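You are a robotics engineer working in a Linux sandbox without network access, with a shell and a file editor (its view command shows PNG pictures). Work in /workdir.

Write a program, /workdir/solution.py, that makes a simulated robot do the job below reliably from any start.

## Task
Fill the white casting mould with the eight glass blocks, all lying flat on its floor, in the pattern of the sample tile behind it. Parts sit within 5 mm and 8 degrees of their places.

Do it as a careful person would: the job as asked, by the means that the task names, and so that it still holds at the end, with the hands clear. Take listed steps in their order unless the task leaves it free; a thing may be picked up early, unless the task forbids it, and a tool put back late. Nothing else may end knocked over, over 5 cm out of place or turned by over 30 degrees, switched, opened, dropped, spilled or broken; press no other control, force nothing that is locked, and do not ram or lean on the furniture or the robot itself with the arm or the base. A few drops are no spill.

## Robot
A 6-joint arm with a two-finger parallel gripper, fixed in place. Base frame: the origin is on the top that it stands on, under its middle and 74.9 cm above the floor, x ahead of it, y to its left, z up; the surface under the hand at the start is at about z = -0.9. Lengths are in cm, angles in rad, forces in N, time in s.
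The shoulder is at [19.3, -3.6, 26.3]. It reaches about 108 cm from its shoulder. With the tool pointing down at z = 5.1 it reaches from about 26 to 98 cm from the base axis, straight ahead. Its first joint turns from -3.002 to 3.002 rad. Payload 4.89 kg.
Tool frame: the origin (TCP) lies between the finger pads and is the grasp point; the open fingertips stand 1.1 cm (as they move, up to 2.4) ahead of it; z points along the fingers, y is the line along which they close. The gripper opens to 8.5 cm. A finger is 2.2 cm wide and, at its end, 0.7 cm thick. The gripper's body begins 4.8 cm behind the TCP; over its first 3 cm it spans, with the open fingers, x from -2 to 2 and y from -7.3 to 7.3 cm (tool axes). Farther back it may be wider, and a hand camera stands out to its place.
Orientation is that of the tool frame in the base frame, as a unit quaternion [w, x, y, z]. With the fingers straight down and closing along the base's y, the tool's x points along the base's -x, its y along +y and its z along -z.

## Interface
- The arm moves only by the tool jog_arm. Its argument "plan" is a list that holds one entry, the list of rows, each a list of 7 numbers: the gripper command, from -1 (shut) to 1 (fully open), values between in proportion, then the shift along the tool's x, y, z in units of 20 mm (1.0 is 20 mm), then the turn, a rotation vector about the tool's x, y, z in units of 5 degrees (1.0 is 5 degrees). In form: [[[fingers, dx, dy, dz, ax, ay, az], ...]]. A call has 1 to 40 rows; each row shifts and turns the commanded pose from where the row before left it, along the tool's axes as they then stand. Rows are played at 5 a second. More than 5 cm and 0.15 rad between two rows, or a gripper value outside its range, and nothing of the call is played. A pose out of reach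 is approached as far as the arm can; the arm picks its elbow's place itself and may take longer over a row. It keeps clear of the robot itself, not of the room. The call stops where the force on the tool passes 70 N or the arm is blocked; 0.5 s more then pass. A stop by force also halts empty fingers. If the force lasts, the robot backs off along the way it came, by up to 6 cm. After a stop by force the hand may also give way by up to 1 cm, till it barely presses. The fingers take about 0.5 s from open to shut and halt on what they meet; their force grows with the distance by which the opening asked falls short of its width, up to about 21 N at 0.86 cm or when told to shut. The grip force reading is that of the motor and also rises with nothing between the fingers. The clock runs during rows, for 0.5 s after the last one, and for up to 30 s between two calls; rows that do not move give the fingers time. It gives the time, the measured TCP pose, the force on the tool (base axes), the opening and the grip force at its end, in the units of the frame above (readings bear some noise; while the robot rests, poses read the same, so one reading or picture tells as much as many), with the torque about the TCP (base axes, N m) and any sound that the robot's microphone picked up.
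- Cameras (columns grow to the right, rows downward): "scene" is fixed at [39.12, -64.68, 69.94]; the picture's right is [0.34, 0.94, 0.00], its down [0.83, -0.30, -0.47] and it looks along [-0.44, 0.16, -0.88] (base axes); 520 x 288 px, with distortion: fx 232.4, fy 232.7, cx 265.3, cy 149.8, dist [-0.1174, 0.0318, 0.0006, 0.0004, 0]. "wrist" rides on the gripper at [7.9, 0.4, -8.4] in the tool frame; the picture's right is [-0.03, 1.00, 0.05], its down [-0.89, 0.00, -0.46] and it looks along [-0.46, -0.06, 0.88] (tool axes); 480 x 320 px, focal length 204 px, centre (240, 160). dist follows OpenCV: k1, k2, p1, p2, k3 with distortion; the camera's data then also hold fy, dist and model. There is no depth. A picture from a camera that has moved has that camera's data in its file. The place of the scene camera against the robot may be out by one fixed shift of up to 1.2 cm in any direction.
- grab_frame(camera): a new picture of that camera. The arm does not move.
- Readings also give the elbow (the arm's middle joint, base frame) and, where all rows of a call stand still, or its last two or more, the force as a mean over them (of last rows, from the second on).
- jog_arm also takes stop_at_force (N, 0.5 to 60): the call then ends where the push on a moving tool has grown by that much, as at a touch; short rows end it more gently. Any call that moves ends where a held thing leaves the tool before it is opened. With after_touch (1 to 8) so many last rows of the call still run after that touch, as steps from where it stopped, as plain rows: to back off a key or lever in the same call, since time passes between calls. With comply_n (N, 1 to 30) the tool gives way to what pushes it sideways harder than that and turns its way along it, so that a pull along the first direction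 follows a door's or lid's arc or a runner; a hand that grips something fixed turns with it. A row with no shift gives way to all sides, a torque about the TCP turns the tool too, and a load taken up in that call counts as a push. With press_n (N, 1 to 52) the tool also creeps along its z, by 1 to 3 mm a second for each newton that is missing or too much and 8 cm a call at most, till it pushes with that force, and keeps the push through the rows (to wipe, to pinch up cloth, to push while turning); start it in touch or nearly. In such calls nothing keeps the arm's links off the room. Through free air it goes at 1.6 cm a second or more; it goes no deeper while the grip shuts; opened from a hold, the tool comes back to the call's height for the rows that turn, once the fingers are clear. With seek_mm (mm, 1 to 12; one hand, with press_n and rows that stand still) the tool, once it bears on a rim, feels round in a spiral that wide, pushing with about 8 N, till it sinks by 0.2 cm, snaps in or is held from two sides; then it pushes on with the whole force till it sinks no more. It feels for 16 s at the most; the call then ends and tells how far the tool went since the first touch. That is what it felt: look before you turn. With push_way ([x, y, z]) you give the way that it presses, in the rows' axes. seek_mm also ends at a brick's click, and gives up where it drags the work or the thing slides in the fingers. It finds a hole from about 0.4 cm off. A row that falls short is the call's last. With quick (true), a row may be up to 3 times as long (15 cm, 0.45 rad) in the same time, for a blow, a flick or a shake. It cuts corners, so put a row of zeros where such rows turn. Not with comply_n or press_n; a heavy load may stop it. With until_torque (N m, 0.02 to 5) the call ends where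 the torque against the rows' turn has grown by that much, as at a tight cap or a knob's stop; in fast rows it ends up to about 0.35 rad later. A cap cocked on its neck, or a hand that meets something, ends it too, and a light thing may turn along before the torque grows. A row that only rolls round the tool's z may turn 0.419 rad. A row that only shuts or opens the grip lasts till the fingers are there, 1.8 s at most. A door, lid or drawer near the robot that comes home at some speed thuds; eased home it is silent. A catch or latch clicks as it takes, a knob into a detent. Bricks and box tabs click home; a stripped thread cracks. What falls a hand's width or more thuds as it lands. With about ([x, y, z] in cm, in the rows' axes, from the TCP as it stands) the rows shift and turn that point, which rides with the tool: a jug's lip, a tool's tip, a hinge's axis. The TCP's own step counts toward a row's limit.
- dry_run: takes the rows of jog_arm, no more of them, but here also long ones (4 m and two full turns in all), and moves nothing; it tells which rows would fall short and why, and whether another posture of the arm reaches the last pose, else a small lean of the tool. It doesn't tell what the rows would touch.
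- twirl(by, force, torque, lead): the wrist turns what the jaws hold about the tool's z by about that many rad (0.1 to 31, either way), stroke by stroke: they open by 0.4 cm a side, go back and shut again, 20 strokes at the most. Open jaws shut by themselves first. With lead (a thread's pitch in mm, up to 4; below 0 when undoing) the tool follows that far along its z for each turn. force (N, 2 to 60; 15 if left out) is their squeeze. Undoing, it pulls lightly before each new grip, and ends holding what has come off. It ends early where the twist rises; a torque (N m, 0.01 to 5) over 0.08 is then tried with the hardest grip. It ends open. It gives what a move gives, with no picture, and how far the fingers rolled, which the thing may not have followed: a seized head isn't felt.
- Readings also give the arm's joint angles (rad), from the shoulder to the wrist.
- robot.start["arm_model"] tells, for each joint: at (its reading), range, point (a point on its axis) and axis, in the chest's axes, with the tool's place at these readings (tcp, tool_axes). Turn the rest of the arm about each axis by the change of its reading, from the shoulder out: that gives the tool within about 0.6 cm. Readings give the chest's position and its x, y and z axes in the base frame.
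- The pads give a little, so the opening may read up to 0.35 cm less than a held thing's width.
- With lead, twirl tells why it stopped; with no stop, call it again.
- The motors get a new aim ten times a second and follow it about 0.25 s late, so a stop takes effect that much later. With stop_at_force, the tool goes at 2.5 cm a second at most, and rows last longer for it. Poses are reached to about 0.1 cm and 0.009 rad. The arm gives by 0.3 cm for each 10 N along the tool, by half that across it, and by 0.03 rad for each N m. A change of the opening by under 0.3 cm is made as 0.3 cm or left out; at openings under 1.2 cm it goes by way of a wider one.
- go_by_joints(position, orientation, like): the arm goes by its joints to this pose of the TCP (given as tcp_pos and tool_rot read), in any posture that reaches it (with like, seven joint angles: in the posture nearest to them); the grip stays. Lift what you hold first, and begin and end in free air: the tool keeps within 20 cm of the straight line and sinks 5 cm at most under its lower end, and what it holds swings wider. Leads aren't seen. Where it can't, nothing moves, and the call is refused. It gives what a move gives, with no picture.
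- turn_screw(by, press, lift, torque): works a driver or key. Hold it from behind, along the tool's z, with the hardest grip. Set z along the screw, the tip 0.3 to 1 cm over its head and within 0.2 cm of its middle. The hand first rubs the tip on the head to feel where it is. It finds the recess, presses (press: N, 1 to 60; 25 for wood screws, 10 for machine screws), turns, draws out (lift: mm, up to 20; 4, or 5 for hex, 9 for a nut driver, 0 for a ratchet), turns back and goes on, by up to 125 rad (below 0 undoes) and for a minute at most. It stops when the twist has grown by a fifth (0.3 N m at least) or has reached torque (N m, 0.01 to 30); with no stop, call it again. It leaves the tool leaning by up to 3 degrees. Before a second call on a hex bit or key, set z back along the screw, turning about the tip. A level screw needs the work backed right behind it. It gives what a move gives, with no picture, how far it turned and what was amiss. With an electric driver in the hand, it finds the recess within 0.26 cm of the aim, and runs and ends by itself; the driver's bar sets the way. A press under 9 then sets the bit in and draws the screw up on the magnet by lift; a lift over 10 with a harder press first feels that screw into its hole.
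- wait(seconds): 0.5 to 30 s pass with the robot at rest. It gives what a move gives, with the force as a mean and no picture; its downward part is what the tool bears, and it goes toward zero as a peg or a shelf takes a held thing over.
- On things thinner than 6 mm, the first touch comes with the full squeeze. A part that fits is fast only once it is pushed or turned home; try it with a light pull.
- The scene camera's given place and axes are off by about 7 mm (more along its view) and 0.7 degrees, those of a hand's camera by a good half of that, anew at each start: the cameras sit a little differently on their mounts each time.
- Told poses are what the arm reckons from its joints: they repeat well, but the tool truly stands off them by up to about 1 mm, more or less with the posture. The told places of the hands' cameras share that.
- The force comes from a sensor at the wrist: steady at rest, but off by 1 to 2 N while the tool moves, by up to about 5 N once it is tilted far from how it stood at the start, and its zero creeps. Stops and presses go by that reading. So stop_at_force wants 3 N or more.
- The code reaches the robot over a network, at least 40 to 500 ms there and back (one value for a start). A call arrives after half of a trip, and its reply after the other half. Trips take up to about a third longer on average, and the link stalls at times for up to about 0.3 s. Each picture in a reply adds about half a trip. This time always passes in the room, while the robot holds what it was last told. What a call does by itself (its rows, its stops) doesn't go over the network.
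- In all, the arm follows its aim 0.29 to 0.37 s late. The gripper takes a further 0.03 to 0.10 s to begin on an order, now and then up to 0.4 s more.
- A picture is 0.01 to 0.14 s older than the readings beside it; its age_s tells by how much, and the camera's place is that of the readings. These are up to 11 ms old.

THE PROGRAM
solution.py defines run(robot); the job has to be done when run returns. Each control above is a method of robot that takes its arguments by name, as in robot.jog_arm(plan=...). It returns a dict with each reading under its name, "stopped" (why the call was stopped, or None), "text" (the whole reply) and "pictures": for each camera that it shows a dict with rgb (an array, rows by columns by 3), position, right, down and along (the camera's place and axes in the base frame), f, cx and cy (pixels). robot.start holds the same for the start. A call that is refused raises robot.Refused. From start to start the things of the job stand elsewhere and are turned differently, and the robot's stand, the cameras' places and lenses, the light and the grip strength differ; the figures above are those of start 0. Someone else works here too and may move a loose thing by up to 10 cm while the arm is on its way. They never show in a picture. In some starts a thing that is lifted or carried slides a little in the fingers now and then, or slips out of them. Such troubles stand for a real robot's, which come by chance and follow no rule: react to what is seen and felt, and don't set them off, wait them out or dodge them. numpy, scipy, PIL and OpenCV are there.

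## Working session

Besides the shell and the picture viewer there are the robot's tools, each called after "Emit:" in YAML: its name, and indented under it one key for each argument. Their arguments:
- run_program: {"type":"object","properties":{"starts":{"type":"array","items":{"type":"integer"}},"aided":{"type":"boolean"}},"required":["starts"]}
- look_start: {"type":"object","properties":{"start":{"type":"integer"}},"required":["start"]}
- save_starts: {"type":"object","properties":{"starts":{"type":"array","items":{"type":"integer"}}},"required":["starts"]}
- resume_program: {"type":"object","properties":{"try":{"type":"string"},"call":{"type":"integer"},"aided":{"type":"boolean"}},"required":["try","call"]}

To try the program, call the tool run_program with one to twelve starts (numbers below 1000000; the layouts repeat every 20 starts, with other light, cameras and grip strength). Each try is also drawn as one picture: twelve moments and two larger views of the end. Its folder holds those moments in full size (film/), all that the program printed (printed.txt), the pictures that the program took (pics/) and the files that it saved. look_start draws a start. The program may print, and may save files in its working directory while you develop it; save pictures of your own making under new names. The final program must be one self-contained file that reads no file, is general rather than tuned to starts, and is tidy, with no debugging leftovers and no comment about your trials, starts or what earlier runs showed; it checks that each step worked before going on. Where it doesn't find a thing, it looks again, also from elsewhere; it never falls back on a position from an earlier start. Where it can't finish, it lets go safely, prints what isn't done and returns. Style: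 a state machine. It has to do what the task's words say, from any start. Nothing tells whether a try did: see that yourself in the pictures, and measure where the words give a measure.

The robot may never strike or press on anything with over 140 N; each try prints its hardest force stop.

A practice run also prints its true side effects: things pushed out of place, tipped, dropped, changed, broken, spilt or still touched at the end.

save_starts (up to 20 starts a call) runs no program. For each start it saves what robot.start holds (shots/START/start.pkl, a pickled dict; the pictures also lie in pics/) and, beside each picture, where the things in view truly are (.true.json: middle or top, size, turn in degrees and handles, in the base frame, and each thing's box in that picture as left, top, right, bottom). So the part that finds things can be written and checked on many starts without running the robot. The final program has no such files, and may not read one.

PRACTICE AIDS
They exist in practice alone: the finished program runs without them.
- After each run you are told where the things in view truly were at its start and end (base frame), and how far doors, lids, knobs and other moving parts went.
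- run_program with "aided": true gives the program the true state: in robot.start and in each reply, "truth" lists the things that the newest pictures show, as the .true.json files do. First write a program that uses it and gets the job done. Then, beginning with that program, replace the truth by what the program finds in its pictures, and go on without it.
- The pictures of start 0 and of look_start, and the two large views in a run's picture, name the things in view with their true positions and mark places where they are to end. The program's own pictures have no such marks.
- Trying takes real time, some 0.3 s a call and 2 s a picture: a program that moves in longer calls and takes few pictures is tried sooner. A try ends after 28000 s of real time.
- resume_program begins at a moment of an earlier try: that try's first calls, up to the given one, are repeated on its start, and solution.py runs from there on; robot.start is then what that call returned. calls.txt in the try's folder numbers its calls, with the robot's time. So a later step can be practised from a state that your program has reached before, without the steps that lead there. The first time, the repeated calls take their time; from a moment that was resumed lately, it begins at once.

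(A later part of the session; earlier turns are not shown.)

Emit:
run_program:
  starts: [104,110,67,106,112,113,114,115,116,117,118,119]
  aided: true

```text
start 104: the program ran to its end; ended at 465 s after 333 calls; force stops 0; side effects: none; picture: runs/026_start104/film.png
truly, at the start (base frame, cm): casting mould middle [32.6, -58.8, 0.3], turned -80.0 degrees; blue glass block middle [34.1, -43.2, 0.2], turned 16.0 degrees; teal glass block middle [46.8, -75.9, 0.2], turned 122.0 degrees; green glass block middle [16.9, -56.1, 0.2], turned 22.0 degrees; orange glass block middle [44.4, -90.2, 0.2], turned -119.0 degrees; yellow glass block middle [43.4, -50.0, 0.2], turned -77.0 degrees; purple glass block middle [13.7, -73.5, 0.2], turned -92.0 degrees; red glass block middle [36.0, -74.7, 0.2], turned -51.0 degrees; black glass block middle [44.5, -38.7, 0.2], turned -174.0 degrees; pen pot middle [60.0, -28.8, 4.4], turned 65.0 degrees; powder stock jar middle [49.8, -16.7, 4.9], turned 4.0 degrees; blue glass puck middle [37.8, -12.0, 0.0], turned -122.0 degrees; sample board middle [57.0, -58.3, 7.3], turned -72.0 degrees; clay pot middle [24.1, -16.3, 1.6], turned -55.0 degrees; support bar middle [27.9, -2.9, -0.2], turned 3.0 degrees
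truly, at the end (base frame, cm): casting mould middle [32.6, -58.8, 0.3], turned -80.0 degrees; blue glass block middle [28.0, -55.9, 1.5], turned -80.0 degrees; teal glass block middle [28.5, -59.3, 1.5], turned -80.0 degrees; green glass block middle [29.2, -63.1, 1.5], turned -80.0 degrees; orange glass block middle [32.1, -56.4, 1.5], turned -80.0 degrees; yellow glass block middle [33.1, -61.0, 1.5], turned -80.0 degrees; purple glass block middle [36.0, -54.4, 1.5], turned -80.0 degrees; red glass block middle [36.6, -58.1, 1.5], turned -80.0 degrees; black glass block middle [37.2, -61.8, 1.5], turned -80.0 degrees; sample board middle [57.0, -58.3, 7.3], turned -72.0 degrees
truly, parts that move: small spray bottle trigger turns from 0 (shut) to 20 (open) degrees: -0 at the start, -0 to -0 on the way, -0 at the end
All eight blocks lie in the mould.

start 110: the program ran to its end; ended at 477 s after 361 calls; force stops 0; side effects: none; picture: runs/026_start110/film.png
truly, at the start (base frame, cm): casting mould middle [62.2, -34.6, 0.2], turned -62.0 degrees; blue glass block middle [48.0, -21.4, 0.1], turned 17.0 degrees; teal glass block middle [83.5, -45.5, 0.1], turned -44.0 degrees; green glass block middle [38.9, -30.2, 0.1], turned -108.0 degrees; orange glass block middle [72.3, -59.5, 0.1], turned -110.0 degrees; yellow glass block middle [56.0, -19.0, 0.1], turned -22.0 degrees; purple glass block middle [51.2, -52.1, 0.1], turned -107.0 degrees; red glass block middle [69.3, -48.7, 0.1], turned -43.0 degrees; black glass block middle [72.4, -10.4, 0.1], turned 167.0 degrees
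truly, at the end (base frame, cm): casting mould middle [62.2, -34.7, 0.2], turned -62.0 degrees; blue glass block middle [57.1, -33.5, 1.4], turned -62.0 degrees; teal glass block middle [58.7, -36.3, 1.4], turned -62.0 degrees; green glass block middle [60.5, -39.7, 1.4], turned -62.0 degrees; orange glass block middle [61.1, -32.5, 1.4], turned -62.0 degrees; yellow glass block middle [63.1, -36.6, 1.4], turned -62.0 degrees; purple glass block middle [64.0, -29.6, 1.4], turned -62.0 degrees; red glass block middle [65.7, -32.9, 1.4], turned -62.0 degrees; black glass block middle [67.4, -36.1, 1.4], turned -62.0 degrees; sample board middle [79.3, -20.1, 7.0], turned -66.0 degrees; powder stock jar middle [40.9, -8.2, 4.9], turned 179.0 degrees
All eight blocks lie in the mould.

start 67: the program ran to its end; ended at 534 s after 328 calls; force stops 0; side effects: none; picture: runs/026_start67/film.png
truly, at the start (base frame, cm): casting mould middle [21.7, -58.4, 0.2], turned -96.0 degrees; blue glass block middle [21.9, -43.6, 0.1], turned -22.0 degrees; teal glass block middle [42.0, -73.9, 0.1], turned 111.0 degrees; green glass block middle [9.5, -49.3, 0.1], turned -34.0 degrees; orange glass block middle [21.4, -77.5, 0.1], turned 89.0 degrees; yellow glass block middle [31.5, -44.0, 0.1], turned -68.0 degrees; purple glass block middle [15.0, -69.0, 0.1], turned 62.0 degrees; red glass block middle [29.7, -74.9, 0.1], turned -22.0 degrees; black glass block middle [39.8, -45.5, 0.1], turned 137.0 degrees; leaflet middle [62.5, 18.3, 12.2], turned -95.0 degrees; blue glass puck middle [45.2, -11.8, 0.0], turned -133.0 degrees; support bar middle [33.9, -0.7, -0.2], turned -6.0 degrees
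truly, at the end (base frame, cm): casting mould middle [21.7, -58.4, 0.2], turned -96.0 degrees; blue glass block middle [18.1, -54.4, 1.4], turned -96.0 degrees; teal glass block middle [17.8, -57.7, 1.4], turned -96.0 degrees; green glass block middle [17.4, -61.5, 1.4], turned -96.0 degrees; orange glass block middle [21.9, -56.1, 1.4], turned -97.0 degrees; yellow glass block middle [21.5, -60.5, 1.4], turned -96.0 degrees; purple glass block middle [26.0, -55.1, 1.4], turned -96.0 degrees; red glass block middle [25.6, -58.7, 1.4], turned -96.0 degrees; black glass block middle [25.3, -62.4, 1.4], turned -96.0 degrees; pen pot middle [-1.2, -77.7, 3.8], turned -20.0 degrees; sample board middle [53.0, -56.7, 7.1], turned -70.0 degrees; kitchen roll middle [46.5, -31.5, 10.6], turned -54.0 degrees
All eight blocks lie in the mould.

start 106: the program ran to its end; ended at 608 s after 438 calls; force stops 0; side effects: none; picture: runs/026_start106/film.png
truly, at the start (base frame, cm): casting mould middle [25.6, -63.8, 0.8], turned -94.0 degrees; blue glass block middle [39.0, -36.6, 0.7], turned -66.0 degrees; teal glass block middle [42.0, -82.3, 0.7], turned 98.0 degrees; green glass block middle [9.8, -52.1, 0.7], turned -84.0 degrees; orange glass block middle [36.6, -92.1, 0.7], turned 39.0 degrees; yellow glass block middle [28.0, -47.3, 0.7], turned -119.0 degrees; purple glass block middle [12.4, -69.0, 0.7], turned -51.0 degrees; red glass block middle [29.4, -80.2, 0.7], turned -102.0 degrees; black glass block middle [38.3, -49.9, 0.7], turned 163.0 degrees; pen pot middle [56.4, -31.9, 4.3], turned 68.0 degrees; blue glass puck middle [35.3, -21.0, 0.5], turned -98.0 degrees; clay pot middle [25.7, -22.1, 1.9], turned -52.0 degrees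; support bar middle [32.7, -9.1, 0.3], turned -6.0 degrees; support bar middle [31.9, -1.5, 0.3], turned -2.0 degrees
truly, at the end (base frame, cm): casting mould middle [25.6, -63.8, 0.8], turned -94.0 degrees; blue glass block middle [21.4, -59.6, 2.1], turned -94.0 degrees; teal glass block middle [21.2, -63.4, 2.1], turned -94.0 degrees; green glass block middle [20.9, -67.5, 2.1], turned -94.0 degrees; orange glass block middle [25.8, -61.3, 2.1], turned -94.0 degrees; yellow glass block middle [25.6, -66.3, 2.1], turned -93.0 degrees; purple glass block middle [30.3, -60.0, 2.1], turned -94.0 degrees; red glass block middle [30.0, -64.0, 2.1], turned -94.0 degrees; black glass block middle [29.8, -68.2, 2.1], turned -94.0 degrees; sample board middle [50.0, -63.6, 8.5], turned -76.0 degrees; powder stock jar middle [-7.3, -59.8, 5.3], turned -17.0 degrees; kitchen roll middle [57.0, -87.2, 11.0], turned 15.0 degrees
truly, parts that move: small spray bottle trigger turns from 0 (shut) to 20 (open) degrees: -0 at the start, -0 to -0 on the way, -0 at the end
All eight blocks lie in the mould.

start 112: the program ran to its end; ended at 394 s after 292 calls; force stops 0; side effects: none; picture: runs/026_start112/film.png
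truly, at the start (base frame, cm): casting mould middle [60.6, -20.6, 0.8], turned -25.0 degrees; blue glass block middle [41.1, 1.1, 0.7], turned 85.0 degrees; teal glass block middle [80.3, -15.9, 0.7], turned 142.0 degrees; green glass block middle [46.7, -15.8, 0.7], turned -69.0 degrees; orange glass block middle [92.4, -21.2, 0.7], turned -141.0 degrees; yellow glass block middle [65.0, -0.2, 0.7], turned 8.0 degrees; purple glass block middle [65.8, -36.0, 0.7], turned -110.0 degrees; red glass block middle [75.2, -24.6, 0.7], turned -39.0 degrees; black glass block middle [66.4, 11.7, 0.7], turned -130.0 degrees; sample board middle [82.3, 5.2, 8.1], turned -72.0 degrees; powder stock jar middle [43.0, 23.9, 5.4], turned -36.0 degrees
truly, at the end (base frame, cm): casting mould middle [60.6, -20.6, 0.8], turned -25.0 degrees; blue glass block middle [55.4, -22.8, 2.1], turned -25.0 degrees; teal glass block middle [58.6, -24.3, 2.1], turned -26.0 degrees; green glass block middle [62.2, -26.0, 2.1], turned -25.0 degrees; orange glass block middle [58.4, -19.5, 2.1], turned -25.0 degrees; yellow glass block middle [62.8, -21.5, 2.1], turned -25.0 degrees; purple glass block middle [58.9, -15.1, 2.1], turned -25.0 degrees; red glass block middle [62.4, -16.8, 2.1], turned -25.0 degrees; black glass block middle [66.0, -18.5, 2.1], turned -25.0 degrees; powder stock jar middle [82.1, -45.6, 5.4], turned 134.0 degrees; sample board middle [82.3, 5.2, 8.1], turned -72.0 degrees
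truly, parts that move: small spray bottle trigger turns from 0 (shut) to 20 (open) degrees: -0 at the start, -0 to -0 on the way, -0 at the end
All eight blocks lie in the mould.

start 113: the program ran to its end; ended at 548 s after 326 calls; force stops 0; side effects: none; picture: runs/026_start113/film.png
truly, at the start (base frame, cm): casting mould middle [15.6, -63.7, 1.1], turned -121.0 degrees; blue glass block middle [22.4, -30.0, 1.0], turned 44.0 degrees; teal glass block middle [32.2, -78.8, 1.0], turned 41.0 degrees; green glass block middle [5.8, -51.2, 1.0], turned -143.0 degrees; orange glass block middle [1.7, -92.8, 1.0], turned -140.0 degrees; yellow glass block middle [20.0, -44.1, 1.0], turned -50.0 degrees; purple glass block middle [1.2, -62.9, 1.0], turned -169.0 degrees; red glass block middle [9.7, -83.5, 1.0], turned -116.0 degrees; black glass block middle [28.2, -44.1, 1.0], turned 149.0 degrees; pen pot middle [52.1, -43.0, 5.1], turned 57.0 degrees; sample board middle [35.9, -63.6, 8.1], turned -87.0 degrees; blue glass puck middle [31.9, -15.8, 0.9], turned -98.0 degrees; clay pot middle [22.2, -19.0, 2.5], turned -103.0 degrees; support bar middle [26.2, -8.5, 0.7], turned -12.0 degrees
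truly, at the end (base frame, cm): casting mould middle [15.7, -63.8, 1.1], turned -120.0 degrees; blue glass block middle [14.0, -58.6, 2.3], turned -120.0 degrees; teal glass block middle [12.3, -61.6, 2.3], turned -120.0 degrees; green glass block middle [10.3, -64.9, 2.3], turned -120.0 degrees; orange glass block middle [17.0, -61.6, 2.3], turned -120.0 degrees; yellow glass block middle [14.6, -65.6, 2.3], turned -121.0 degrees; purple glass block middle [21.1, -62.6, 2.3], turned -121.0 degrees; red glass block middle [19.2, -65.8, 2.3], turned -120.0 degrees; black glass block middle [17.3, -69.1, 2.3], turned -121.0 degrees; sample board middle [35.9, -63.6, 8.1], turned -87.0 degrees; small spray bottle middle [-13.8, -59.1, 10.5], turned -46.0 degrees
truly, parts that move: small spray bottle trigger turns from 0 (shut) to 20 (open) degrees: -0 at the start, -0 to -0 on the way, -0 at the end
All eight blocks lie in the mould.

start 114: the program ran to its end; ended at 433 s after 301 calls; force stops 0; side effects: none; picture: runs/026_start114/film.png
truly, at the start (base frame, cm): casting mould middle [53.1, -38.9, 0.5], turned -66.0 degrees; blue glass block middle [36.8, -19.5, 0.4], turned 83.0 degrees; teal glass block middle [76.0, -31.7, 0.4], turned 107.0 degrees; green glass block middle [45.4, -28.1, 0.4], turned -122.0 degrees; orange glass block middle [59.7, -61.4, 0.4], turned 13.0 degrees; yellow glass block middle [58.7, -19.0, 0.4], turned -25.0 degrees; purple glass block middle [41.3, -50.5, 0.4], turned -134.0 degrees; red glass block middle [65.9, -47.2, 0.4], turned -85.0 degrees; black glass block middle [44.9, -6.6, 0.4], turned -151.0 degrees; sample board middle [72.2, -14.4, 7.6], turned -41.0 degrees; pen pot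 middle [63.5, 4.0, 4.0], turned 101.0 degrees; clay pot middle [32.1, 3.6, 1.7], turned -73.0 degrees; blue glass puck middle [37.6, 14.8, 0.3], turned -86.0 degrees
truly, at the end (base frame, cm): casting mould middle [53.0, -38.9, 0.5], turned -66.0 degrees; blue glass block middle [47.8, -37.2, 1.8], turned -66.0 degrees; teal glass block middle [49.3, -40.4, 1.8], turned -66.0 degrees; green glass block middle [50.8, -44.0, 1.8], turned -66.0 degrees; orange glass block middle [52.2, -36.8, 1.8], turned -66.0 degrees; yellow glass block middle [54.1, -41.0, 1.8], turned -66.0 degrees; purple glass block middle [55.2, -33.8, 1.8], turned -66.0 degrees; red glass block middle [56.8, -37.3, 1.8], turned -66.0 degrees; black glass block middle [58.3, -40.8, 1.8], turned -66.0 degrees; kitchen roll middle [37.1, -71.1, 10.9], turned 75.0 degrees; sample board middle [72.2, -14.4, 7.6], turned -41.0 degrees; small spray bottle middle [73.6, -79.4, 10.5], turned 89.0 degrees
truly, parts that move: small spray bottle trigger turns from 0 (shut) to 20 (open) degrees: -0 at the start, -0 to -0 on the way, -0 at the end
All eight blocks lie in the mould.

start 115: the program ran to its end; ended at 475 s after 310 calls; force stops 0; side effects: none; picture: runs/026_start115/film.png
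truly, at the start (base frame, cm): casting mould middle [18.2, -64.7, 0.9], turned -68.0 degrees; blue glass block middle [23.2, -36.3, 0.8], turned -37.0 degrees; teal glass block middle [39.4, -83.1, 0.8], turned 53.0 degrees; green glass block middle [22.1, -45.8, 0.8], turned 5.0 degrees; orange glass block middle [16.1, -99.2, 0.8], turned -81.0 degrees; yellow glass block middle [28.9, -48.6, 0.8], turned -76.0 degrees; purple glass block middle [13.0, -80.4, 0.8], turned 147.0 degrees; red glass block middle [26.9, -83.2, 0.8], turned 88.0 degrees; black glass block middle [50.0, -51.5, 0.8], turned 163.0 degrees; kitchen roll middle [-1.3, -86.8, 11.3], turned -35.0 degrees
truly, at the end (base frame, cm): casting mould middle [18.1, -64.7, 0.9], turned -68.0 degrees; blue glass block middle [13.1, -62.9, 2.1], turned -68.0 degrees; teal glass block middle [14.3, -66.0, 2.1], turned -68.0 degrees; green glass block middle [15.8, -69.5, 2.1], turned -68.0 degrees; orange glass block middle [17.2, -62.5, 2.1], turned -68.0 degrees; yellow glass block middle [19.0, -66.6, 2.1], turned -68.0 degrees; purple glass block middle [20.4, -59.9, 2.1], turned -68.0 degrees; red glass block middle [21.8, -63.1, 2.1], turned -68.0 degrees; black glass block middle [23.3, -66.6, 2.1], turned -68.0 degrees; sample board middle [42.4, -66.3, 7.9], turned -66.0 degrees; kitchen roll middle [-1.3, -86.8, 11.3], turned -35.0 degrees
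truly, parts that move: small spray bottle trigger turns from 0 (shut) to 20 (open) degrees: -0 at the start, -0 to -0 on the way, -0 at the end
All eight blocks lie in the mould.

start 116: the program ran to its end; ended at 474 s after 372 calls; force stops 0; side effects: none; picture: runs/026_start116/film.png
truly, at the start (base frame, cm): casting mould middle [39.7, -48.0, 0.9], turned -63.0 degrees; blue glass block middle [45.0, -20.0, 0.8], turned 9.0 degrees; teal glass block middle [57.3, -53.5, 0.8], turned 129.0 degrees; green glass block middle [30.5, -31.8, 0.8], turned -75.0 degrees; orange glass block middle [57.7, -72.1, 0.8], turned 54.0 degrees; yellow glass block middle [36.7, -30.0, 0.8], turned -79.0 degrees; purple glass block middle [38.2, -64.7, 0.8], turned -97.0 degrees; red glass block middle [47.8, -64.2, 0.8], turned -82.0 degrees; black glass block middle [34.5, -18.5, 0.8], turned 173.0 degrees; pen pot middle [63.0, -6.8, 4.8], turned 87.0 degrees; blue glass puck middle [42.3, -0.3, 0.7], turned -23.0 degrees; clay pot middle [28.9, -5.6, 2.1], turned -26.0 degrees; support bar middle [27.2, 7.3, 0.4], turned 15.0 degrees; sample board middle [66.0, -34.8, 8.0], turned -98.0 degrees; support bar middle [25.6, 13.1, 0.4], turned 15.0 degrees
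truly, at the end (base frame, cm): casting mould middle [39.6, -48.0, 0.9], turned -63.0 degrees; blue glass block middle [34.3, -46.6, 2.2], turned -63.0 degrees; teal glass block middle [35.9, -49.6, 2.2], turned -63.0 degrees; green glass block middle [37.6, -53.1, 2.2], turned -63.0 degrees; orange glass block middle [38.5, -45.8, 2.2], turned -63.0 degrees; yellow glass block middle [40.6, -49.9, 2.2], turned -64.0 degrees; purple glass block middle [41.6, -42.7, 2.2], turned -63.0 degrees; red glass block middle [43.2, -46.1, 2.2], turned -63.0 degrees; black glass block middle [45.0, -49.5, 2.2], turned -64.0 degrees; sample board middle [66.0, -34.8, 8.0], turned -98.0 degrees; powder stock jar middle [30.3, -80.5, 5.6], turned 68.0 degrees
All eight blocks lie in the mould.

start 117: the program ran to its end; ended at 459 s after 313 calls; force stops 0; side effects: none; picture: runs/026_start117/film.png
truly, at the start (base frame, cm): casting mould middle [21.7, -56.3, 0.9], turned -106.0 degrees; blue glass block middle [20.6, -39.4, 0.8], turned -7.0 degrees; teal glass block middle [39.9, -67.5, 0.8], turned 106.0 degrees; green glass block middle [25.8, -41.5, 0.8], turned -79.0 degrees; orange glass block middle [36.1, -86.9, 0.8], turned 83.0 degrees; yellow glass block middle [38.3, -54.0, 0.8], turned -77.0 degrees; purple glass block middle [17.0, -72.4, 0.8], turned 152.0 degrees; red glass block middle [27.4, -70.2, 0.8], turned -96.0 degrees; black glass block middle [37.3, -43.6, 0.8], turned 163.0 degrees; pen pot middle [55.8, -29.6, 4.9], turned 106.0 degrees; blue glass puck middle [41.3, -10.8, 0.7], turned -70.0 degrees; clay pot middle [30.5, -10.9, 2.0], turned -44.0 degrees; sample board middle [54.0, -51.8, 8.3], turned -83.0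 degrees; support bar middle [29.4, -1.0, 0.5], turned -2.0 degrees; support bar middle [29.6, 5.0, 0.5], turned -2.0 degrees
truly, at the end (base frame, cm): casting mould middle [21.7, -56.3, 0.9], turned -106.0 degrees; blue glass block middle [18.7, -51.5, 2.2], turned -106.0 degrees; teal glass block middle [17.7, -54.9, 2.2], turned -107.0 degrees; green glass block middle [16.6, -58.8, 2.2], turned -107.0 degrees; orange glass block middle [22.6, -53.8, 2.2], turned -106.0 degrees; yellow glass block middle [21.1, -58.6, 2.2], turned -106.0 degrees; purple glass block middle [26.9, -53.7, 2.2], turned -106.0 degrees; red glass block middle [25.8, -57.5, 2.2], turned -106.0 degrees; black glass block middle [24.7, -61.4, 2.2], turned -106.0 degrees; kitchen roll middle [-6.3, -75.4, 11.2], turned -14.0 degrees; sample board middle [54.0, -51.8, 8.3], turned -83.0 degrees
All eight blocks lie in the mould.

start 118: the program ran to its end; ended at 491 s after 374 calls; force stops 0; side effects: none; picture: runs/026_start118/film.png
truly, at the start (base frame, cm): casting mould middle [37.9, -49.6, 1.2], turned -90.0 degrees; blue glass block middle [28.8, -36.1, 1.1], turned 1.0 degrees; teal glass block middle [54.5, -64.9, 1.1], turned 94.0 degrees; green glass block middle [21.4, -48.5, 1.1], turned 164.0 degrees; orange glass block middle [58.5, -77.5, 1.1], turned -100.0 degrees; yellow glass block middle [40.6, -34.8, 1.1], turned 26.0 degrees; purple glass block middle [26.7, -62.8, 1.1], turned -125.0 degrees; red glass block middle [42.2, -66.5, 1.1], turned -51.0 degrees; black glass block middle [45.5, -24.5, 1.1], turned -150.0 degrees
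truly, at the end (base frame, cm): casting mould middle [37.8, -49.6, 1.2], turned -90.0 degrees; blue glass block middle [33.4, -45.7, 2.5], turned -90.0 degrees; teal glass block middle [33.4, -49.4, 2.5], turned -90.0 degrees; green glass block middle [33.4, -53.6, 2.5], turned -90.0 degrees; orange glass block middle [37.8, -47.0, 2.5], turned -90.0 degrees; yellow glass block middle [37.8, -52.0, 2.5], turned -90.0 degrees; purple glass block middle [42.3, -45.5, 2.5], turned -90.0 degrees; red glass block middle [42.2, -49.7, 2.5], turned -91.0 degrees; black glass block middle [42.2, -53.7, 2.5], turned -90.0 degrees; sample board middle [62.6, -44.6, 8.8], turned -85.0 degrees
truly, parts that move: small spray bottle trigger turns from 0 (shut) to 20 (open) degrees: -0 at the start, -0 to -0 on the way, -0 at the end
All eight blocks lie in the mould.

start 119: the program ran to its end; ended at 477 s after 349 calls; force stops 0; side effects: none; picture: runs/026_start119/film.png
truly, at the start (base frame, cm): casting mould middle [19.3, -58.0, 0.3], turned -107.0 degrees; blue glass block middle [23.9, -27.4, 0.2], turned -51.0 degrees; teal glass block middle [23.4, -73.3, 0.2], turned 71.0 degrees; green glass block middle [2.1, -44.2, 0.2], turned 176.0 degrees; orange glass block middle [18.0, -87.2, 0.2], turned 158.0 degrees; yellow glass block middle [23.1, -42.7, 0.2], turned -69.0 degrees; purple glass block middle [-0.1, -67.3, 0.2], turned 102.0 degrees; red glass block middle [14.6, -74.0, 0.2], turned 50.0 degrees; black glass block middle [34.1, -48.4, 0.2], turned 117.0 degrees; blue glass puck middle [39.9, -18.4, 0.1], turned -144.0 degrees; clay pot middle [28.6, -15.6, 1.5], turned -75.0 degrees; sample board middle [39.6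, -66.0, 7.4], turned -104.0 degrees; support bar middle [31.8, -4.5, -0.3], turned -13.0 degrees
truly, at the end (base frame, cm): casting mould middle [19.3, -57.9, 0.3], turned -107.0 degrees; blue glass block middle [16.4, -53.2, 1.5], turned -107.0 degrees; teal glass block middle [15.4, -56.6, 1.5], turned -107.0 degrees; green glass block middle [14.3, -60.3, 1.5], turned -106.0 degrees; orange glass block middle [20.0, -55.5, 1.5], turned -108.0 degrees; yellow glass block middle [18.8, -60.0, 1.5], turned -106.0 degrees; purple glass block middle [24.4, -55.4, 1.5], turned -106.0 degrees; red glass block middle [23.3, -59.0, 1.5], turned -107.0 degrees; black glass block middle [22.2, -62.8, 1.5], turned -107.0 degrees; sample board middle [39.6, -66.0, 7.4], turned -104.0 degrees
All eight blocks lie in the mould.
```

```bash
cd /workdir && python dev/sum.py 026 2>&1 | tail -40; python dev/final.py && wc -l solution.py
```

```text
026_start67 read_sample:2 approach:11 grasp:11 set_aside:3 pat[0.06, 0.04] proud 0 gauge -0.04..-0.01 | err 0.33 yaw 1 tilt 0 dz 0.0 #328
026_start104 read_sample:2 approach:12 grasp:11 set_aside:3 pat[0.12, 0.09] proud 0 gauge -0.01..0.01 | err 0.25 yaw 0 tilt 0 dz 0.0 #333
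026_start106 approach:16 grasp:16 carry:9 inspect:10 set_aside:7 lost:1 search:4 pat[0.07, 0.08] proud 0 gauge -0.05..-0.01 | err 0.28 yaw 1 tilt 0 dz 0.0 #438
026_start110 read_sample:2 approach:10 grasp:10 carry:9 inspect:10 gauge:9 lost:1 search:2 set_aside:1 nudge:1 pat[0.11, 0.07] proud 0 gauge -0.03..0.01 | err 0.26 yaw 0 tilt 0 dz 0.0 #361
026_start112 read_sample:2 pat[0.09, 0.09] proud 0 gauge -0.01..0.04 | err 0.26 yaw 1 tilt 0 dz 0.0 #292
026_start113 approach:11 grasp:10 search:1 set_aside:2 pat[0.08, 0.05] proud 0 gauge -0.01..-0.00 | err 0.27 yaw 1 tilt 0 dz 0.0 #326
026_start114 approach:9 grasp:9 set_aside:1 pat[0.07, 0.06] proud 0 gauge -0.01..0.01 | err 0.27 yaw 0 tilt 0 dz 0.0 #301
026_start115 read_sample:2 approach:10 grasp:9 set_aside:1 pat[0.07, 0.09] proud 0 gauge -0.01..0.02 | err 0.29 yaw 0 tilt 0 dz 0.0 #310
026_start116 read_sample:2 approach:11 grasp:11 carry:9 lost:1 search:3 inspect:10 set_aside:2 pat[0.15, 0.1] proud 0 gauge -0.04..0.00 | err 0.26 yaw 1 tilt 0 dz 0.0 #372
026_start117 approach:10 grasp:10 set_aside:2 pat[0.05, 0.06] proud 0 gauge -0.01..0.02 | err 0.33 yaw 1 tilt 0 dz 0.0 #313
026_start118 approach:13 grasp:13 carry:10 inspect:9 set_aside:3 lost:2 search:2 pat[0.11, 0.08] proud 0 gauge -0.02..-0.00 | err 0.32 yaw 1 tilt 0 dz 0.0 #374
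026_start119 approach:10 grasp:10 inspect:9 gauge:9 nudge:1 search:1 set_aside:2 pat[0.07, 0.07] proud 0 gauge -0.03..0.00 | err 0.25 yaw 1 tilt 0 dz 0.0 #349
unused in mould_edges : x
unused in mould_edges : view
unused in outline_edges : x
unused in outline_edges : view
1856 lines
1856 solution.py
```

```bash
cd /workdir && sed -n 1,620p solution.py
```

```text
"""Fill the casting mould with the glass blocks, in the pattern of the sample tile.

The job is a state machine (class Job, at the end):

  once        look_about > find_mould > survey > read_sample > take_stock > study_sample > measure_mould
  each block  choose > approach > grasp > carry > insert > inspect > gauge
  if need be  set_aside (to grip afresh), lost, search, scan (to find a block), nudge (to slide one home)
  at the end  withdraw

Lengths are in cm and angles in rad, in the robot's base frame unless said otherwise.
"""
from collections import Counter
from copy import copy
from dataclasses import dataclass, replace
from functools import lru_cache
from heapq import heapify, heappop, heappush
from itertools import combinations, islice, product

import cv2
import numpy as np
from scipy import ndimage
from scipy.optimize import least_squares
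from scipy.spatial.transform import Rotation

# Proportions of the casting set, as fractions of the mould's outer side.
MOULD_HEIGHT = 0.158
MOULD_DEPTH = 0.066
MOULD_MOUTH = 0.829
MOULD_INSIDE = 0.803
PATTERN_SIDE = 0.790
BLOCK_HEIGHT = 0.145

MOULD_SIDES = np.arange(13.0, 18.1, 0.5)    # the sizes of mould that are looked for
BLOCK_PLAY = 0.05       # by how much a block is smaller than its cell, on each side
BLOCK_BEVEL = 0.035
WALL_PUSH = 0.04        # how far past a wall a block is aimed, so that it touches

ROOM_RADIUS = 60        # the space round the mould that is mapped
ROOM_HEIGHT = 28
STAND_RADIUS = 44       # round the robot's own stand, which fills the views there
STAND_HEIGHT = 14
CRUISE = 32.0           # a height of the TCP that is above everything on the table
LOOKOUTS = (0, -0.7, -1.4, -1.05, -0.35, 0.35, 1.05, 1.4)   # bearings from which to look for the mould
MARGIN = 2.5            # the room that the hand likes to have

FULL_OPENING = 8.52
MAX_ROWS = 40
REGRIP_COST = 6.0
LEANS = np.radians([0, 10, -10, 20, -20, 30, -30, 40, 50, 60])      # of a grip, about the closing line
SKEWS = (0.0, 0.3, -0.3)                                            # of a grip, about the upright
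SIDESTEPS = ((0, 0), (0.1, 0.1), (-0.1, -0.1), (0.1, -0.1), (-0.1, 0.1))    # for a block that catches going in

# Coloured glass: its usual hue (degrees) and saturation, the share of that saturation which it keeps
# under a sheen, and its least vividness (saturation times brightness, white being 1 bright).
GLASS = {"red": (-3, 0.8, 0.62, 0.15), "orange": (18, 0.83, 0.68, 0.36), "yellow": (50, 0.84, 0.67, 0.36),
         "green": (102, 0.75, 0.48, 0.06), "teal": (179, 0.77, 0.4, 0.05), "blue": (226, 0.79, 0.4, 0.05),
         "purple": (266, 0.66, 0.45, 0.05)}
COLOURS = [*GLASS, "black"]

UP = np.array([0.0, 0.0, 1.0])
SQUARE = np.array([[-0.5, -0.5], [0.5, -0.5], [0.5, 0.5], [-0.5, 0.5]])
# The edges of a four-sided prism: first and last corner, then the faces to the left and to the right.
EDGES = np.array([edge for i in range(4) for edge in
                  ([i, (i + 1) % 4, 4, i], [i + 4, (i + 1) % 4 + 4, i, 5], [i, i + 4, i, (i - 1) % 4])])


# ---------------------------------------------------------------- geometry

def turn(vector):
    return cv2.Rodrigues(np.array(vector, float))[0]


def turn_vector(rot):
    return Rotation.from_matrix(rot).as_rotvec()


def turn_between(first, second):
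    """The shortest turn from one direction to another, as a vector."""
    axis = np.cross(first, second)
    return unit(axis) * np.arctan2(length(axis), first @ second)


def wrap(angle, period=2 * np.pi):
    return (angle + period / 2) % period - period / 2


def toward(angle):
    return np.array([np.cos(angle), np.sin(angle), 0.0])


def bearing(vector):
    return np.arctan2(vector[1], vector[0])


def length(vector):
    return np.linalg.norm(vector, axis=-1)


def unit(vector):
    return vector / np.maximum(length(vector), 1e-9)[..., None]


def at_height(point, z):
    return np.array([point[0], point[1], z], float)


def side_lines(outline):
    """Outward normals and offsets of the sides of an anticlockwise convex outline."""
    along = unit(np.roll(outline, -1, 0) - outline)
    normals = np.c_[along[:, 1], -along[:, 0]]
    return normals, (normals * outline).sum(1)


def outline_of(normals, offsets):
    """The outline with these side lines."""
    pairs = np.arange(len(normals))[:, None] - [1, 0]
    return (np.linalg.pinv(normals[pairs]) @ offsets[pairs][..., None])[..., 0]


def hull(points):
    return cv2.convexHull(np.ascontiguousarray(points, np.float32))[:, 0].astype(float)


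def centroid(outline):
    m = cv2.moments(outline.astype(np.float32).reshape(-1, 1, 2))
    return np.array([m["m10"], m["m01"]]) / m["m00"]


def gap(first, second):
    """Room between two convex outlines; below zero where they overlap."""
    def beyond(a, b):
        normals, offsets = side_lines(a)
        return ((b @ normals.T).min(0) - offsets).max()
    return max(beyond(first, second), beyond(second, first))


@dataclass(eq=False)
class Solid:
    """A convex prism: its outline and height, and the pose of its middle."""
    outline: np.ndarray
    height: float
    pos: np.ndarray
    rot: np.ndarray

    @property
    def yaw(self):
        return bearing(self.rot[:, 0])

    @property
    def tilt(self):
        return np.arccos(np.clip(self.rot[2, 2], -1, 1))

    @property
    def side(self):
        return np.ptp(self.outline[:, 1])

    @property
    def top(self):
        return self.corners()[:, 2].max()

    @property
    def bottom(self):
        return self.corners()[:, 2].min()

    def face(self, level=0.5, scale=1.0):
        z = np.full(len(self.outline), level * self.height)
        return np.column_stack([self.outline * scale, z]) @ self.rot.T + self.pos

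    def corners(self):
        return np.vstack([self.face(0.5), self.face(-0.5)])

    def footprint(self):
        return hull(self.corners()[:, :2])

    def moved(self, shift, twist=(0, 0, 0)):
        return replace(self, pos=self.pos + shift, rot=self.rot @ turn(twist))

    def laid_on(self, level):
        return replace(self, pos=at_height(self.pos, level + self.height / 2), rot=turn(self.yaw * UP))

    def carried(self, pos, rot):
        """This solid, given in a frame at pos and rot, in that frame's parent."""
        return replace(self, pos=pos + rot @ self.pos, rot=rot @ self.rot)

    def relative(self, pos, rot):
        return self.carried(-rot.T @ pos, rot.T)

    def grown(self, margin):
        normals, offsets = side_lines(self.outline)
        return replace(self, outline=outline_of(normals, offsets + margin), height=self.height + 2 * margin)

    def planes(self):
        """Normals and offsets of the sides, the top and the bottom."""
        normals, offsets = side_lines(self.outline)
        normals = np.vstack([np.c_[normals, 0 * offsets], UP, -UP]) @ self.rot.T
        return normals, np.r_[offsets, self.height / 2, self.height / 2] + normals @ self.pos

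    def edges_seen(self, eye):
        """Corner pairs of the edges that face the eye, and which of them form the silhouette."""
        normals, offsets = self.planes()
        faces = (normals @ eye > offsets)[EDGES[:, 2:]].sum(1)
        return EDGES[faces > 0, :2], faces[faces > 0] == 1

    def entry(self, eye, rays):
        """How many ray lengths from the eye the solid begins; infinite where a ray misses it."""
        normals, offsets = self.planes()
        rate = rays @ normals.T + 1e-12
        crossing = (offsets - eye @ normals.T) / rate
        enter = np.where(rate < 0, crossing, 0).max(-1)
        return np.where(enter < np.where(rate > 0, crossing, np.inf).min(-1), enter, np.inf)

    def hides(self, eye, points):
        return self.entry(eye, points - eye) < 1


def apart(first, second):
    """How far a solid's corners move, at most, between two of its poses."""
    return length(first.corners() - second.corners()).max()


def room_round(points, solids):
    """How far the nearest of a set of points is from the solids; below zero if it is inside one."""
    return np.min([(points @ normals.T - offsets).max(-1).min(-1)
                   for normals, offsets in (solid.planes() for solid in solids)], 0)


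def box(low, high):
    low, high = np.minimum(low, high), np.maximum(low, high)
    return Solid(SQUARE * (high - low)[:2], high[2] - low[2], (low + high) / 2, np.eye(3))


def table_solid(height):
    return box([-200, -200, height - 20], [200, 200, height])


def mould_solid(x, y, yaw, rim, side):
    height = MOULD_HEIGHT * side
    return Solid(SQUARE * side, height, np.array([x, y, rim - height / 2]), turn(yaw * UP))


def fingertip(opening):
    """How far the fingertips stand ahead of the TCP: they swing on parallel links."""
    return np.sqrt(5.7 ** 2 - (opening / 2 - 0.6) ** 2) - 3.26


def finger_solids(opening):
    """The fingers in the tool frame: the two pads, their backs, their links and the palm."""
    half, tip = opening / 2, fingertip(opening)
    parts = [(1.1, 0.7, tip - 3.8, tip), (0.7, 1.4, tip - 3.8, tip - 1.0), (1.4, 2.8, -6.0, tip - 4.0)]
    fingers = [box([-wide, sign * half, back], [wide, sign * (half + thick), front])
               for wide, thick, back, front in parts for sign in (1, -1)]
    return fingers + [box([-2.0, -7.3, -7.8], [2.0, 7.3, -5.8])]


# ---------------------------------------------------------------- pictures

class Camera:
    """What has been learnt about a camera: the error of its mount, and how it shows white and the glass."""

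    def __init__(self):
        self.error = np.zeros(6)
        self.white = np.full(3, 215.0, np.float32)
        self.hues, self.saturations = np.transpose(list(GLASS.values()))[:2]


class View:
    """One picture, with the place it was taken from and the hand that stands in it."""

    def __init__(self, picture, camera, hand=()):
        self.rgb = np.asarray(picture["rgb"], np.float32)
        self.camera = camera
        self.hand = list(hand)
        self.told_eye = np.array(picture["position"], float)
        self.told_axes = np.array([picture["right"], picture["down"], picture["along"]], float).T
        self.focal = np.array([picture["f"], picture.get("fy", picture["f"])])
        self.middle = np.array([picture["cx"], picture["cy"]]) - 0.5
        self.distortion = picture.get("dist")
        self.size = np.array(self.rgb.shape[1::-1])

    @property
    def eye(self):
        return self.told_eye + self.told_axes @ self.camera.error[:3]

    @property
    def axes(self):
        return self.told_axes @ turn(self.camera.error[3:])

    def softened(self, image):
        """This view with a slightly blurred image in place of its picture."""
        view = copy(self)
        view.rgb = np.sqrt(cv2.GaussianBlur(image.astype(np.float32) ** 2, (0, 0), 0.9))
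        return view

    def project(self, points):
        seen = (points - self.eye) @ self.axes
        flat = seen[..., :2] / np.maximum(seen[..., 2:], 0.05)
        if self.distortion is not None:
            r2 = np.minimum((flat ** 2).sum(-1, keepdims=True), 3.0)
            flat = flat * (1 + self.distortion[0] * r2 + self.distortion[1] * r2 ** 2)
        return flat * self.focal + self.middle

    def rays(self, pixels):
        flat = (pixels - self.middle) / self.focal
        return unit(np.concatenate([flat, np.ones_like(flat[..., :1])], -1) @ self.axes.T)

    def covers(self, pixels, border=0):
        return ((pixels >= border) & (pixels <= self.size - 1 - border)).all(-1)

    def mask(self, solids, margin=0):
        mask = np.zeros(self.rgb.shape[:2], np.uint8)
        for solid in solids:
            cv2.fillConvexPoly(mask, np.round(hull(self.project(solid.corners())) * 16).astype(np.int32), 1, shift=4)
        return cv2.dilate(mask, np.ones((2 * margin + 1,) * 2, np.uint8)) > 0

    def depth(self, solids):
        """For each pixel, how far it is to the nearest of the solids."""
        depth = np.full(self.rgb.shape[:2], np.inf)
        for solid in solids:
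            covered = self.mask([solid])
            depth[covered] = np.minimum(depth[covered], solid.entry(self.eye, self.rays(np.argwhere(covered)[:, ::-1])))
        return depth

    def sample(self, image, points):
        """Values of an image of this view at a grid of points; NaN where they are out of sight."""
        image = image.astype(np.float32)
        image[self.mask(self.hand, 4)] = np.nan
        return cv2.remap(image, self.project(points).astype(np.float32), None, cv2.INTER_LINEAR,
                         borderValue=(np.nan,) * 4)

    def hsv(self):
        return cv2.split(cv2.cvtColor(cv2.GaussianBlur(self.rgb / self.camera.white, (0, 0), 0.6), cv2.COLOR_RGB2HSV))

    def glass(self, colour, shaded=False, pale=False):
        """How much each pixel looks like glass of this colour, also in shade or paled, from 0 to 1."""
        hue, saturation, value = self.hsv()
        if colour == "black":
            return ramp(value * (1 + 2 * saturation), 0.45, 0.33)
        index, hues = COLOURS.index(colour), self.camera.hues
        neighbours = wrap(hues.take([index - 1, index + 1], mode="wrap") - hues[index], 360)
        first, last = hues[index] + 0.47 * neighbours + np.multiply(shaded, (-12, 8))
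        palest = (0.36 if pale else GLASS[colour][2]) * self.camera.saturations[index]
        dullest = GLASS[colour][3] * (0.25 if shaded or pale else 1)
        return (ramp(np.abs(wrap(hue - (first + last) / 2, 360)) - (last - first) / 2, 3, -3)
                * ramp(saturation - palest, -0.06, 0.06) * ramp(saturation * value / dullest, 0.85, 1.15))

    def whiteness(self):
        """How much each pixel stands out as white from the table, from 0 to 1."""
        level = (self.rgb / self.camera.white).min(2)
        table = np.percentile(level[~self.mask(self.hand, 4)], 40)
        return ramp(level / table, 1.15, 1.7)


def ramp(values, zero, one):
    return np.clip((values - zero) / (one - zero), 0, 1)


def best_of(fits):
    """Of pairs of a thing and its score, the one that scores highest."""
    return max(fits, key=lambda fit: fit[1])


def soften(misses, scale):
    """Misses for a least-squares fit, with those far beyond the scale played down."""
    return np.sign(misses) * scale * np.sqrt(np.log1p((misses / scale) ** 2))


def grid(centre, radius, step, across=(1, 0, 0), down=(0, 1, 0)):
    """A square of points round a centre, by rows and columns."""
    ticks = np.arange(-round(radius / step), round(radius / step) + 1) * step
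    return centre + ticks[None, :, None] * np.array(across) + ticks[:, None, None] * np.array(down)


def stencil(outline, step, radius):
    """An outline about the origin, drawn with soft edges on such a square of points."""
    cells = 2 * round(radius / step) + 1
    fine = np.zeros((4 * cells, 4 * cells), np.float32)
    cv2.fillConvexPoly(fine, np.round((outline / step + cells / 2) * 4 - 0.5).astype(np.int32), 1)
    return cv2.resize(fine, (cells, cells), interpolation=cv2.INTER_AREA)


def match(evidence, inside, around):
    """For each place, the mean evidence under one stencil less that under another."""
    kernel = inside / inside.sum() - around / around.sum()
    return cv2.filter2D(np.nan_to_num(evidence - 0.5).astype(np.float32), -1, kernel, borderType=cv2.BORDER_CONSTANT)


def find_edges(view, segments, reach, blockers):
    """Look across each segment, at many places, for the picture's nearest strong edge.

    Gives the pixels found, which of the places are in sight and which of them show an edge.
    """
    share = np.linspace(0.1, 0.9, 16)[None, :, None]
    points = segments[:, :1] * (1 - share) + segments[:, 1:] * share
    pixels = view.project(points)
    along = unit(pixels[:, -1] - pixels[:, 0])[:, None, None]
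    normal = along[..., ::-1] * [1, -1]
    steps = np.arange(-reach - 0.75, reach + 0.8, 0.25)
    lines = pixels[:, :, None] + steps[:, None] * normal
    profile = np.mean([cv2.remap(view.rgb, (lines + shift * along).reshape(-1, len(steps), 2).astype(np.float32),
                                 None, cv2.INTER_CUBIC, borderMode=cv2.BORDER_REPLICATE) for shift in (-1, 0, 1)], 0)
    profile = profile ** 2 / (2 * profile.mean((1, 2), keepdims=True) + 10)
    strength = length(profile[:, 6:] - profile[:, :-6])
    steps = steps[4:-4]
    before, here, after = strength[:, :-2], strength[:, 1:-1], strength[:, 2:]
    peaks = np.where((here >= before) & (here > after) & (here > 9), here, 0)
    best = np.arange(len(peaks)), (np.sqrt(peaks) * np.exp(-(steps / reach) ** 2)).argmax(1)
    bend = np.minimum(before[best] - 2 * here[best] + after[best], -1e-6)
    offset = steps[best[1]] + 0.25 * np.clip(0.5 * (before[best] - after[best]) / bend, -1, 1)
    in_sight = view.covers(pixels, 3) & (length(pixels[:, -1] - pixels[:, 0]) > 4)[:, None]
    for solid in [*(part.grown(0.15) for part in view.hand), *blockers]:
        in_sight &= ~solid.hides(view.eye, points + 0.12 * UP)
    found = pixels + offset.reshape(*in_sight.shape, 1) * normal[:, 0]
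    return found, in_sight, in_sight & (peaks[best] > 0).reshape(in_sight.shape)


def fit_edges(views, corners, edges, guess, spread, reaches, blockers=()):
    """Fit a wire model to the edges in the views.

    corners(x) gives the model's corners for the parameters x; edges(x, view) gives the corner pairs
    that the view sees and which of them must show. spread is how far each parameter may be from
    the guess (0 holds it). Gives the parameters and the share of those edges that showed.
    """
    guess, spread = np.array(guess, float), np.array(spread, float)
    basis = np.diag(spread)[spread > 0]
    change = np.zeros(len(basis))

    def misses(points, view, pairs, found):
        ends = view.project(points)[pairs]
        along = unit(ends[:, 1] - ends[:, 0])
        return ((found - ends[:, :1]) * (along[:, None, ::-1] * [1, -1])).sum(-1)

    def observe(reach):
        x = guess + change @ basis
        points = corners(x)
        for view in views:
            pairs, needed = edges(x, view)
            found, in_sight, shown = find_edges(view, points[pairs], reach, blockers)
            weight = np.minimum(length(np.diff(view.project(points)[pairs], axis=1)) / 40, 1)
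            yield view, pairs, found, shown, np.sqrt(weight) * (0.5 + 0.5 * needed[:, None]), \
                weight * in_sight * needed[:, None]

    def residuals(trial, sightings, scale):
        points = corners(guess + trial @ basis)
        return np.concatenate([0.5 * trial] + [(weight * soften(misses(points, view, pairs, found), scale))[shown]
                                               for view, pairs, found, shown, weight, _ in sightings])

    for reach in reaches:
        change = least_squares(residuals, change, args=(list(observe(reach)), reach / 4), ftol=1e-4, max_nfev=25).x
    x = guess + change @ basis
    hits = dues = 0.0
    for view, pairs, found, shown, _, due in observe(2.5):
        tolerance = max(1.1, 0.09 * view.focal[0] / length(corners(x).mean(0) - view.eye))
        hits += due[shown & (np.abs(misses(corners(x), view, pairs, found)) < tolerance)].sum()
        dues += due.sum()
    return x, hits / max(dues, 16)


# ---------------------------------------------------------------- the mould

RING = np.array([[0, 1], [1, 2], [2, 3], [3, 0]])


def mould_numbers(mould):
    return [*mould.pos[:2], mould.yaw, mould.top, mould.side]


def mould_corners(x):
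    mould = mould_solid(*x[:5])
    return np.vstack([mould.face(), mould.face(scale=MOULD_MOUTH)])


def mould_edges(x, view):
    return np.vstack([RING, RING + 4]), np.arange(8) < 4


def spot_moulds(view, centre, radius, sides):
    """White square rims in the view, within a radius of a point at rim height; the likeliest first."""
    step = 0.3
    points = grid(centre, radius + 10, step)
    evidence = view.sample(view.whiteness(), points)
    best = np.full(evidence.shape, -1.0)
    shape = np.zeros((*evidence.shape, 2))
    for yaw, side in product(np.radians(np.arange(0, 90, 5)), sides):
        square = SQUARE @ turn(yaw * UP)[:2, :2].T
        mouth, rim, beyond = (stencil(square * s, step, 0.85 * side) for s in (MOULD_MOUTH * side, side, side + 2))
        score = match(evidence, rim - mouth, beyond - rim)
        shape[score > best] = yaw, side
        best = np.maximum(best, score)
    peaks = np.argwhere((best == ndimage.maximum_filter(best, 41)) & (best > 0.25))
    peaks = sorted(map(tuple, peaks), key=lambda peak: -best[peak])
    return [mould_solid(*points[peak][:2], shape[peak][0], centre[2], shape[peak][1]) for peak in peaks]


def fit_mould(views, mould, reaches=(6, 3, 2), resize=0.0, blockers=()):
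    x, support = fit_edges(views, mould_corners, mould_edges, mould_numbers(mould),
                           [0.5, 0.5, 0.05, 0, resize], reaches, blockers)
    return mould_solid(*x), support


def has_glass_nearby(view, mould):
    points = grid(mould.pos, 30, 0.5)
    return sum((view.sample(view.glass(colour, shaded=True), points) > 0.5).sum() > 15 for colour in GLASS) >= 5


def is_hollow(view, mould):
    """Whether the rim has an inner edge, which tells the mould from a plain slab."""
    _, in_sight, shown = find_edges(view, mould_corners(mould_numbers(mould))[RING + 4], 2, ())
    return shown.sum() > max(24, 0.7 * in_sight.sum())


def mould_leads(views):
    """The places round the robot where the views seem to show the mould, the likeliest first."""
    leads = []
    for view in views:
        for rank, spot in enumerate(spot_moulds(view, 2.0 * UP, 85, MOULD_SIDES[2::3])[:10]):
            mould, support = fit_mould([view], spot, (3, 2, 1.5), resize=1.0)
            if support > 0.6 and has_glass_nearby(view, mould):
                leads.append((mould.pos, support + 0.3 * is_hollow(view, mould) - 0.02 * rank))
    return [place for place, _ in sorted(leads, key=lambda lead: -lead[1])]


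def calibrate(views, mould, rim_known):
    """Fit the mould and the error of the camera's mount together, to views from many sides."""
    camera = views[0].camera

    def corners(x):
        camera.error = x[5:]
        return mould_corners(x)

    spread = [1, 1, 0.1, 0 if rim_known else 2, 1] + [0.4] * 3 + [0.007] * 3
    x, support = fit_edges(views, corners, mould_edges, [*mould_numbers(mould), *camera.error], spread,
                           (10, 6, 4, 2.5, 1.5, 1.5))
    camera.error = x[5:]
    return mould_solid(*x[:5]), support


# ---------------------------------------------------------------- the sample tile

def tile_cells(view):
    """A mask of each colour's cell, in a patch that holds them all; None if there is no such patch.

    Cameras differ much in how they show red, orange and yellow, so these are told by their order of hue.
    """
    hue, saturation, value = view.hsv()
    hue, vividness = wrap(hue, 360), saturation * value
    warm = (np.abs(hue - 20) < 52) & (saturation > 0.55)
    labels = np.stack([warm] * 3 + [view.glass(colour) > 0.5 for colour in COLOURS[3:]]) & ~view.mask(view.hand, 3)
    for share in (0.45, 0.52):  # the table and the tile's board are like a dull orange
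        labels[:3] &= vividness > share * ndimage.minimum_filter(vividness * labels[0], 4).max()
        count, patches = cv2.connectedComponents(cv2.dilate(labels.any(0).astype(np.uint8), np.ones((4, 4), np.uint8)))
        areas = np.array([np.bincount(patches[label], minlength=count) for label in labels]).min(0)
        if areas.max() < 15:
            return None
        labels &= patches == areas.argmax()
    yellowness = ramp(hue, *np.percentile(hue[labels[0]], [8, 92]) + [-0.1, 0.1])
    labels[:3] &= np.digitize(yellowness, [0.2, 0.7]) == np.arange(3)[:, None, None]
    return np.array([largest_part(label) for label in labels]) if labels.any((1, 2)).all() else None


def middle_pixel(mask):
    return np.argwhere(mask).mean(0)[::-1]


def largest_part(mask):
    _, parts = cv2.connectedComponents(mask.astype(np.uint8), connectivity=4)
    return mask & (parts == np.bincount(parts[mask], minlength=1).argmax())


def learn_colours(view):
    """Note how the camera shows each colour of glass, from a view of the tile."""
    shades = np.dstack(view.hsv())
    shades[..., 0] = wrap(shades[..., 0] - 140, 360) + 140
    medians = [np.median(shades[mask], 0) for mask in tile_cells(view)[:len(GLASS)]]
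    view.camera.hues, view.camera.saturations, _ = np.transpose(medians)


def outline_edges(x, view):
    return RING, np.ones(4, bool)


def tile_solid(x, side):
    """The tile's face from its place, yaw and tilt: a flat solid with x to its right and y up it."""
    return Solid(SQUARE * side, 0.0, np.array(x[:3]), turn(x[3] * UP) @ turn([x[4], 0, 0]))


def guess_tile(views, mould):
    """Roughly where the tile stands: at about its own height, leaning back and facing the mould."""
    side = PATTERN_SIDE * mould.side
    places = []
    for view in views:
        cells = tile_cells(view)
        if cells is not None:
            ray = view.rays(middle_pixel(cells.any(0)))
            places.append(view.eye + ray * (mould.bottom + side - view.eye[2]) / min(ray[2], -0.01))
    places = [place for place in places if length(place - mould.pos) < 55]
    if not places:
        return None
    place = np.median(places, 0)
    return tile_solid([*place, bearing(place - mould.pos) - np.pi / 2, 1.0], side)


def fit_tile(view, guess):
    """The tile's face, and how much of its outline shows."""
    cells = tile_cells(view)
    if cells is None:
        return guess, 0.0
    patch = ndimage.binary_closing(cells.any(0), iterations=4)
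    place = view.eye + length(guess.pos - view.eye) * view.rays(middle_pixel(patch))
    stages = (view.softened(np.dstack([255 * patch] * 3)), (14, 8, 4, 2)), (view, (1.6, 1.6, 1.3))

    def fitted(x):
        for shown, reaches in stages:
            x, support = fit_edges([shown], lambda x: tile_solid(x, guess.side).face(), outline_edges, x,
                                   [3, 3, 3, 0.3, 0.2], reaches)
        return tile_solid(x, guess.side), support

    return best_of(fitted([*place, guess.yaw + swing, guess.tilt]) for swing in (0, 0.45, -0.45))


def four_corners(mask):
```

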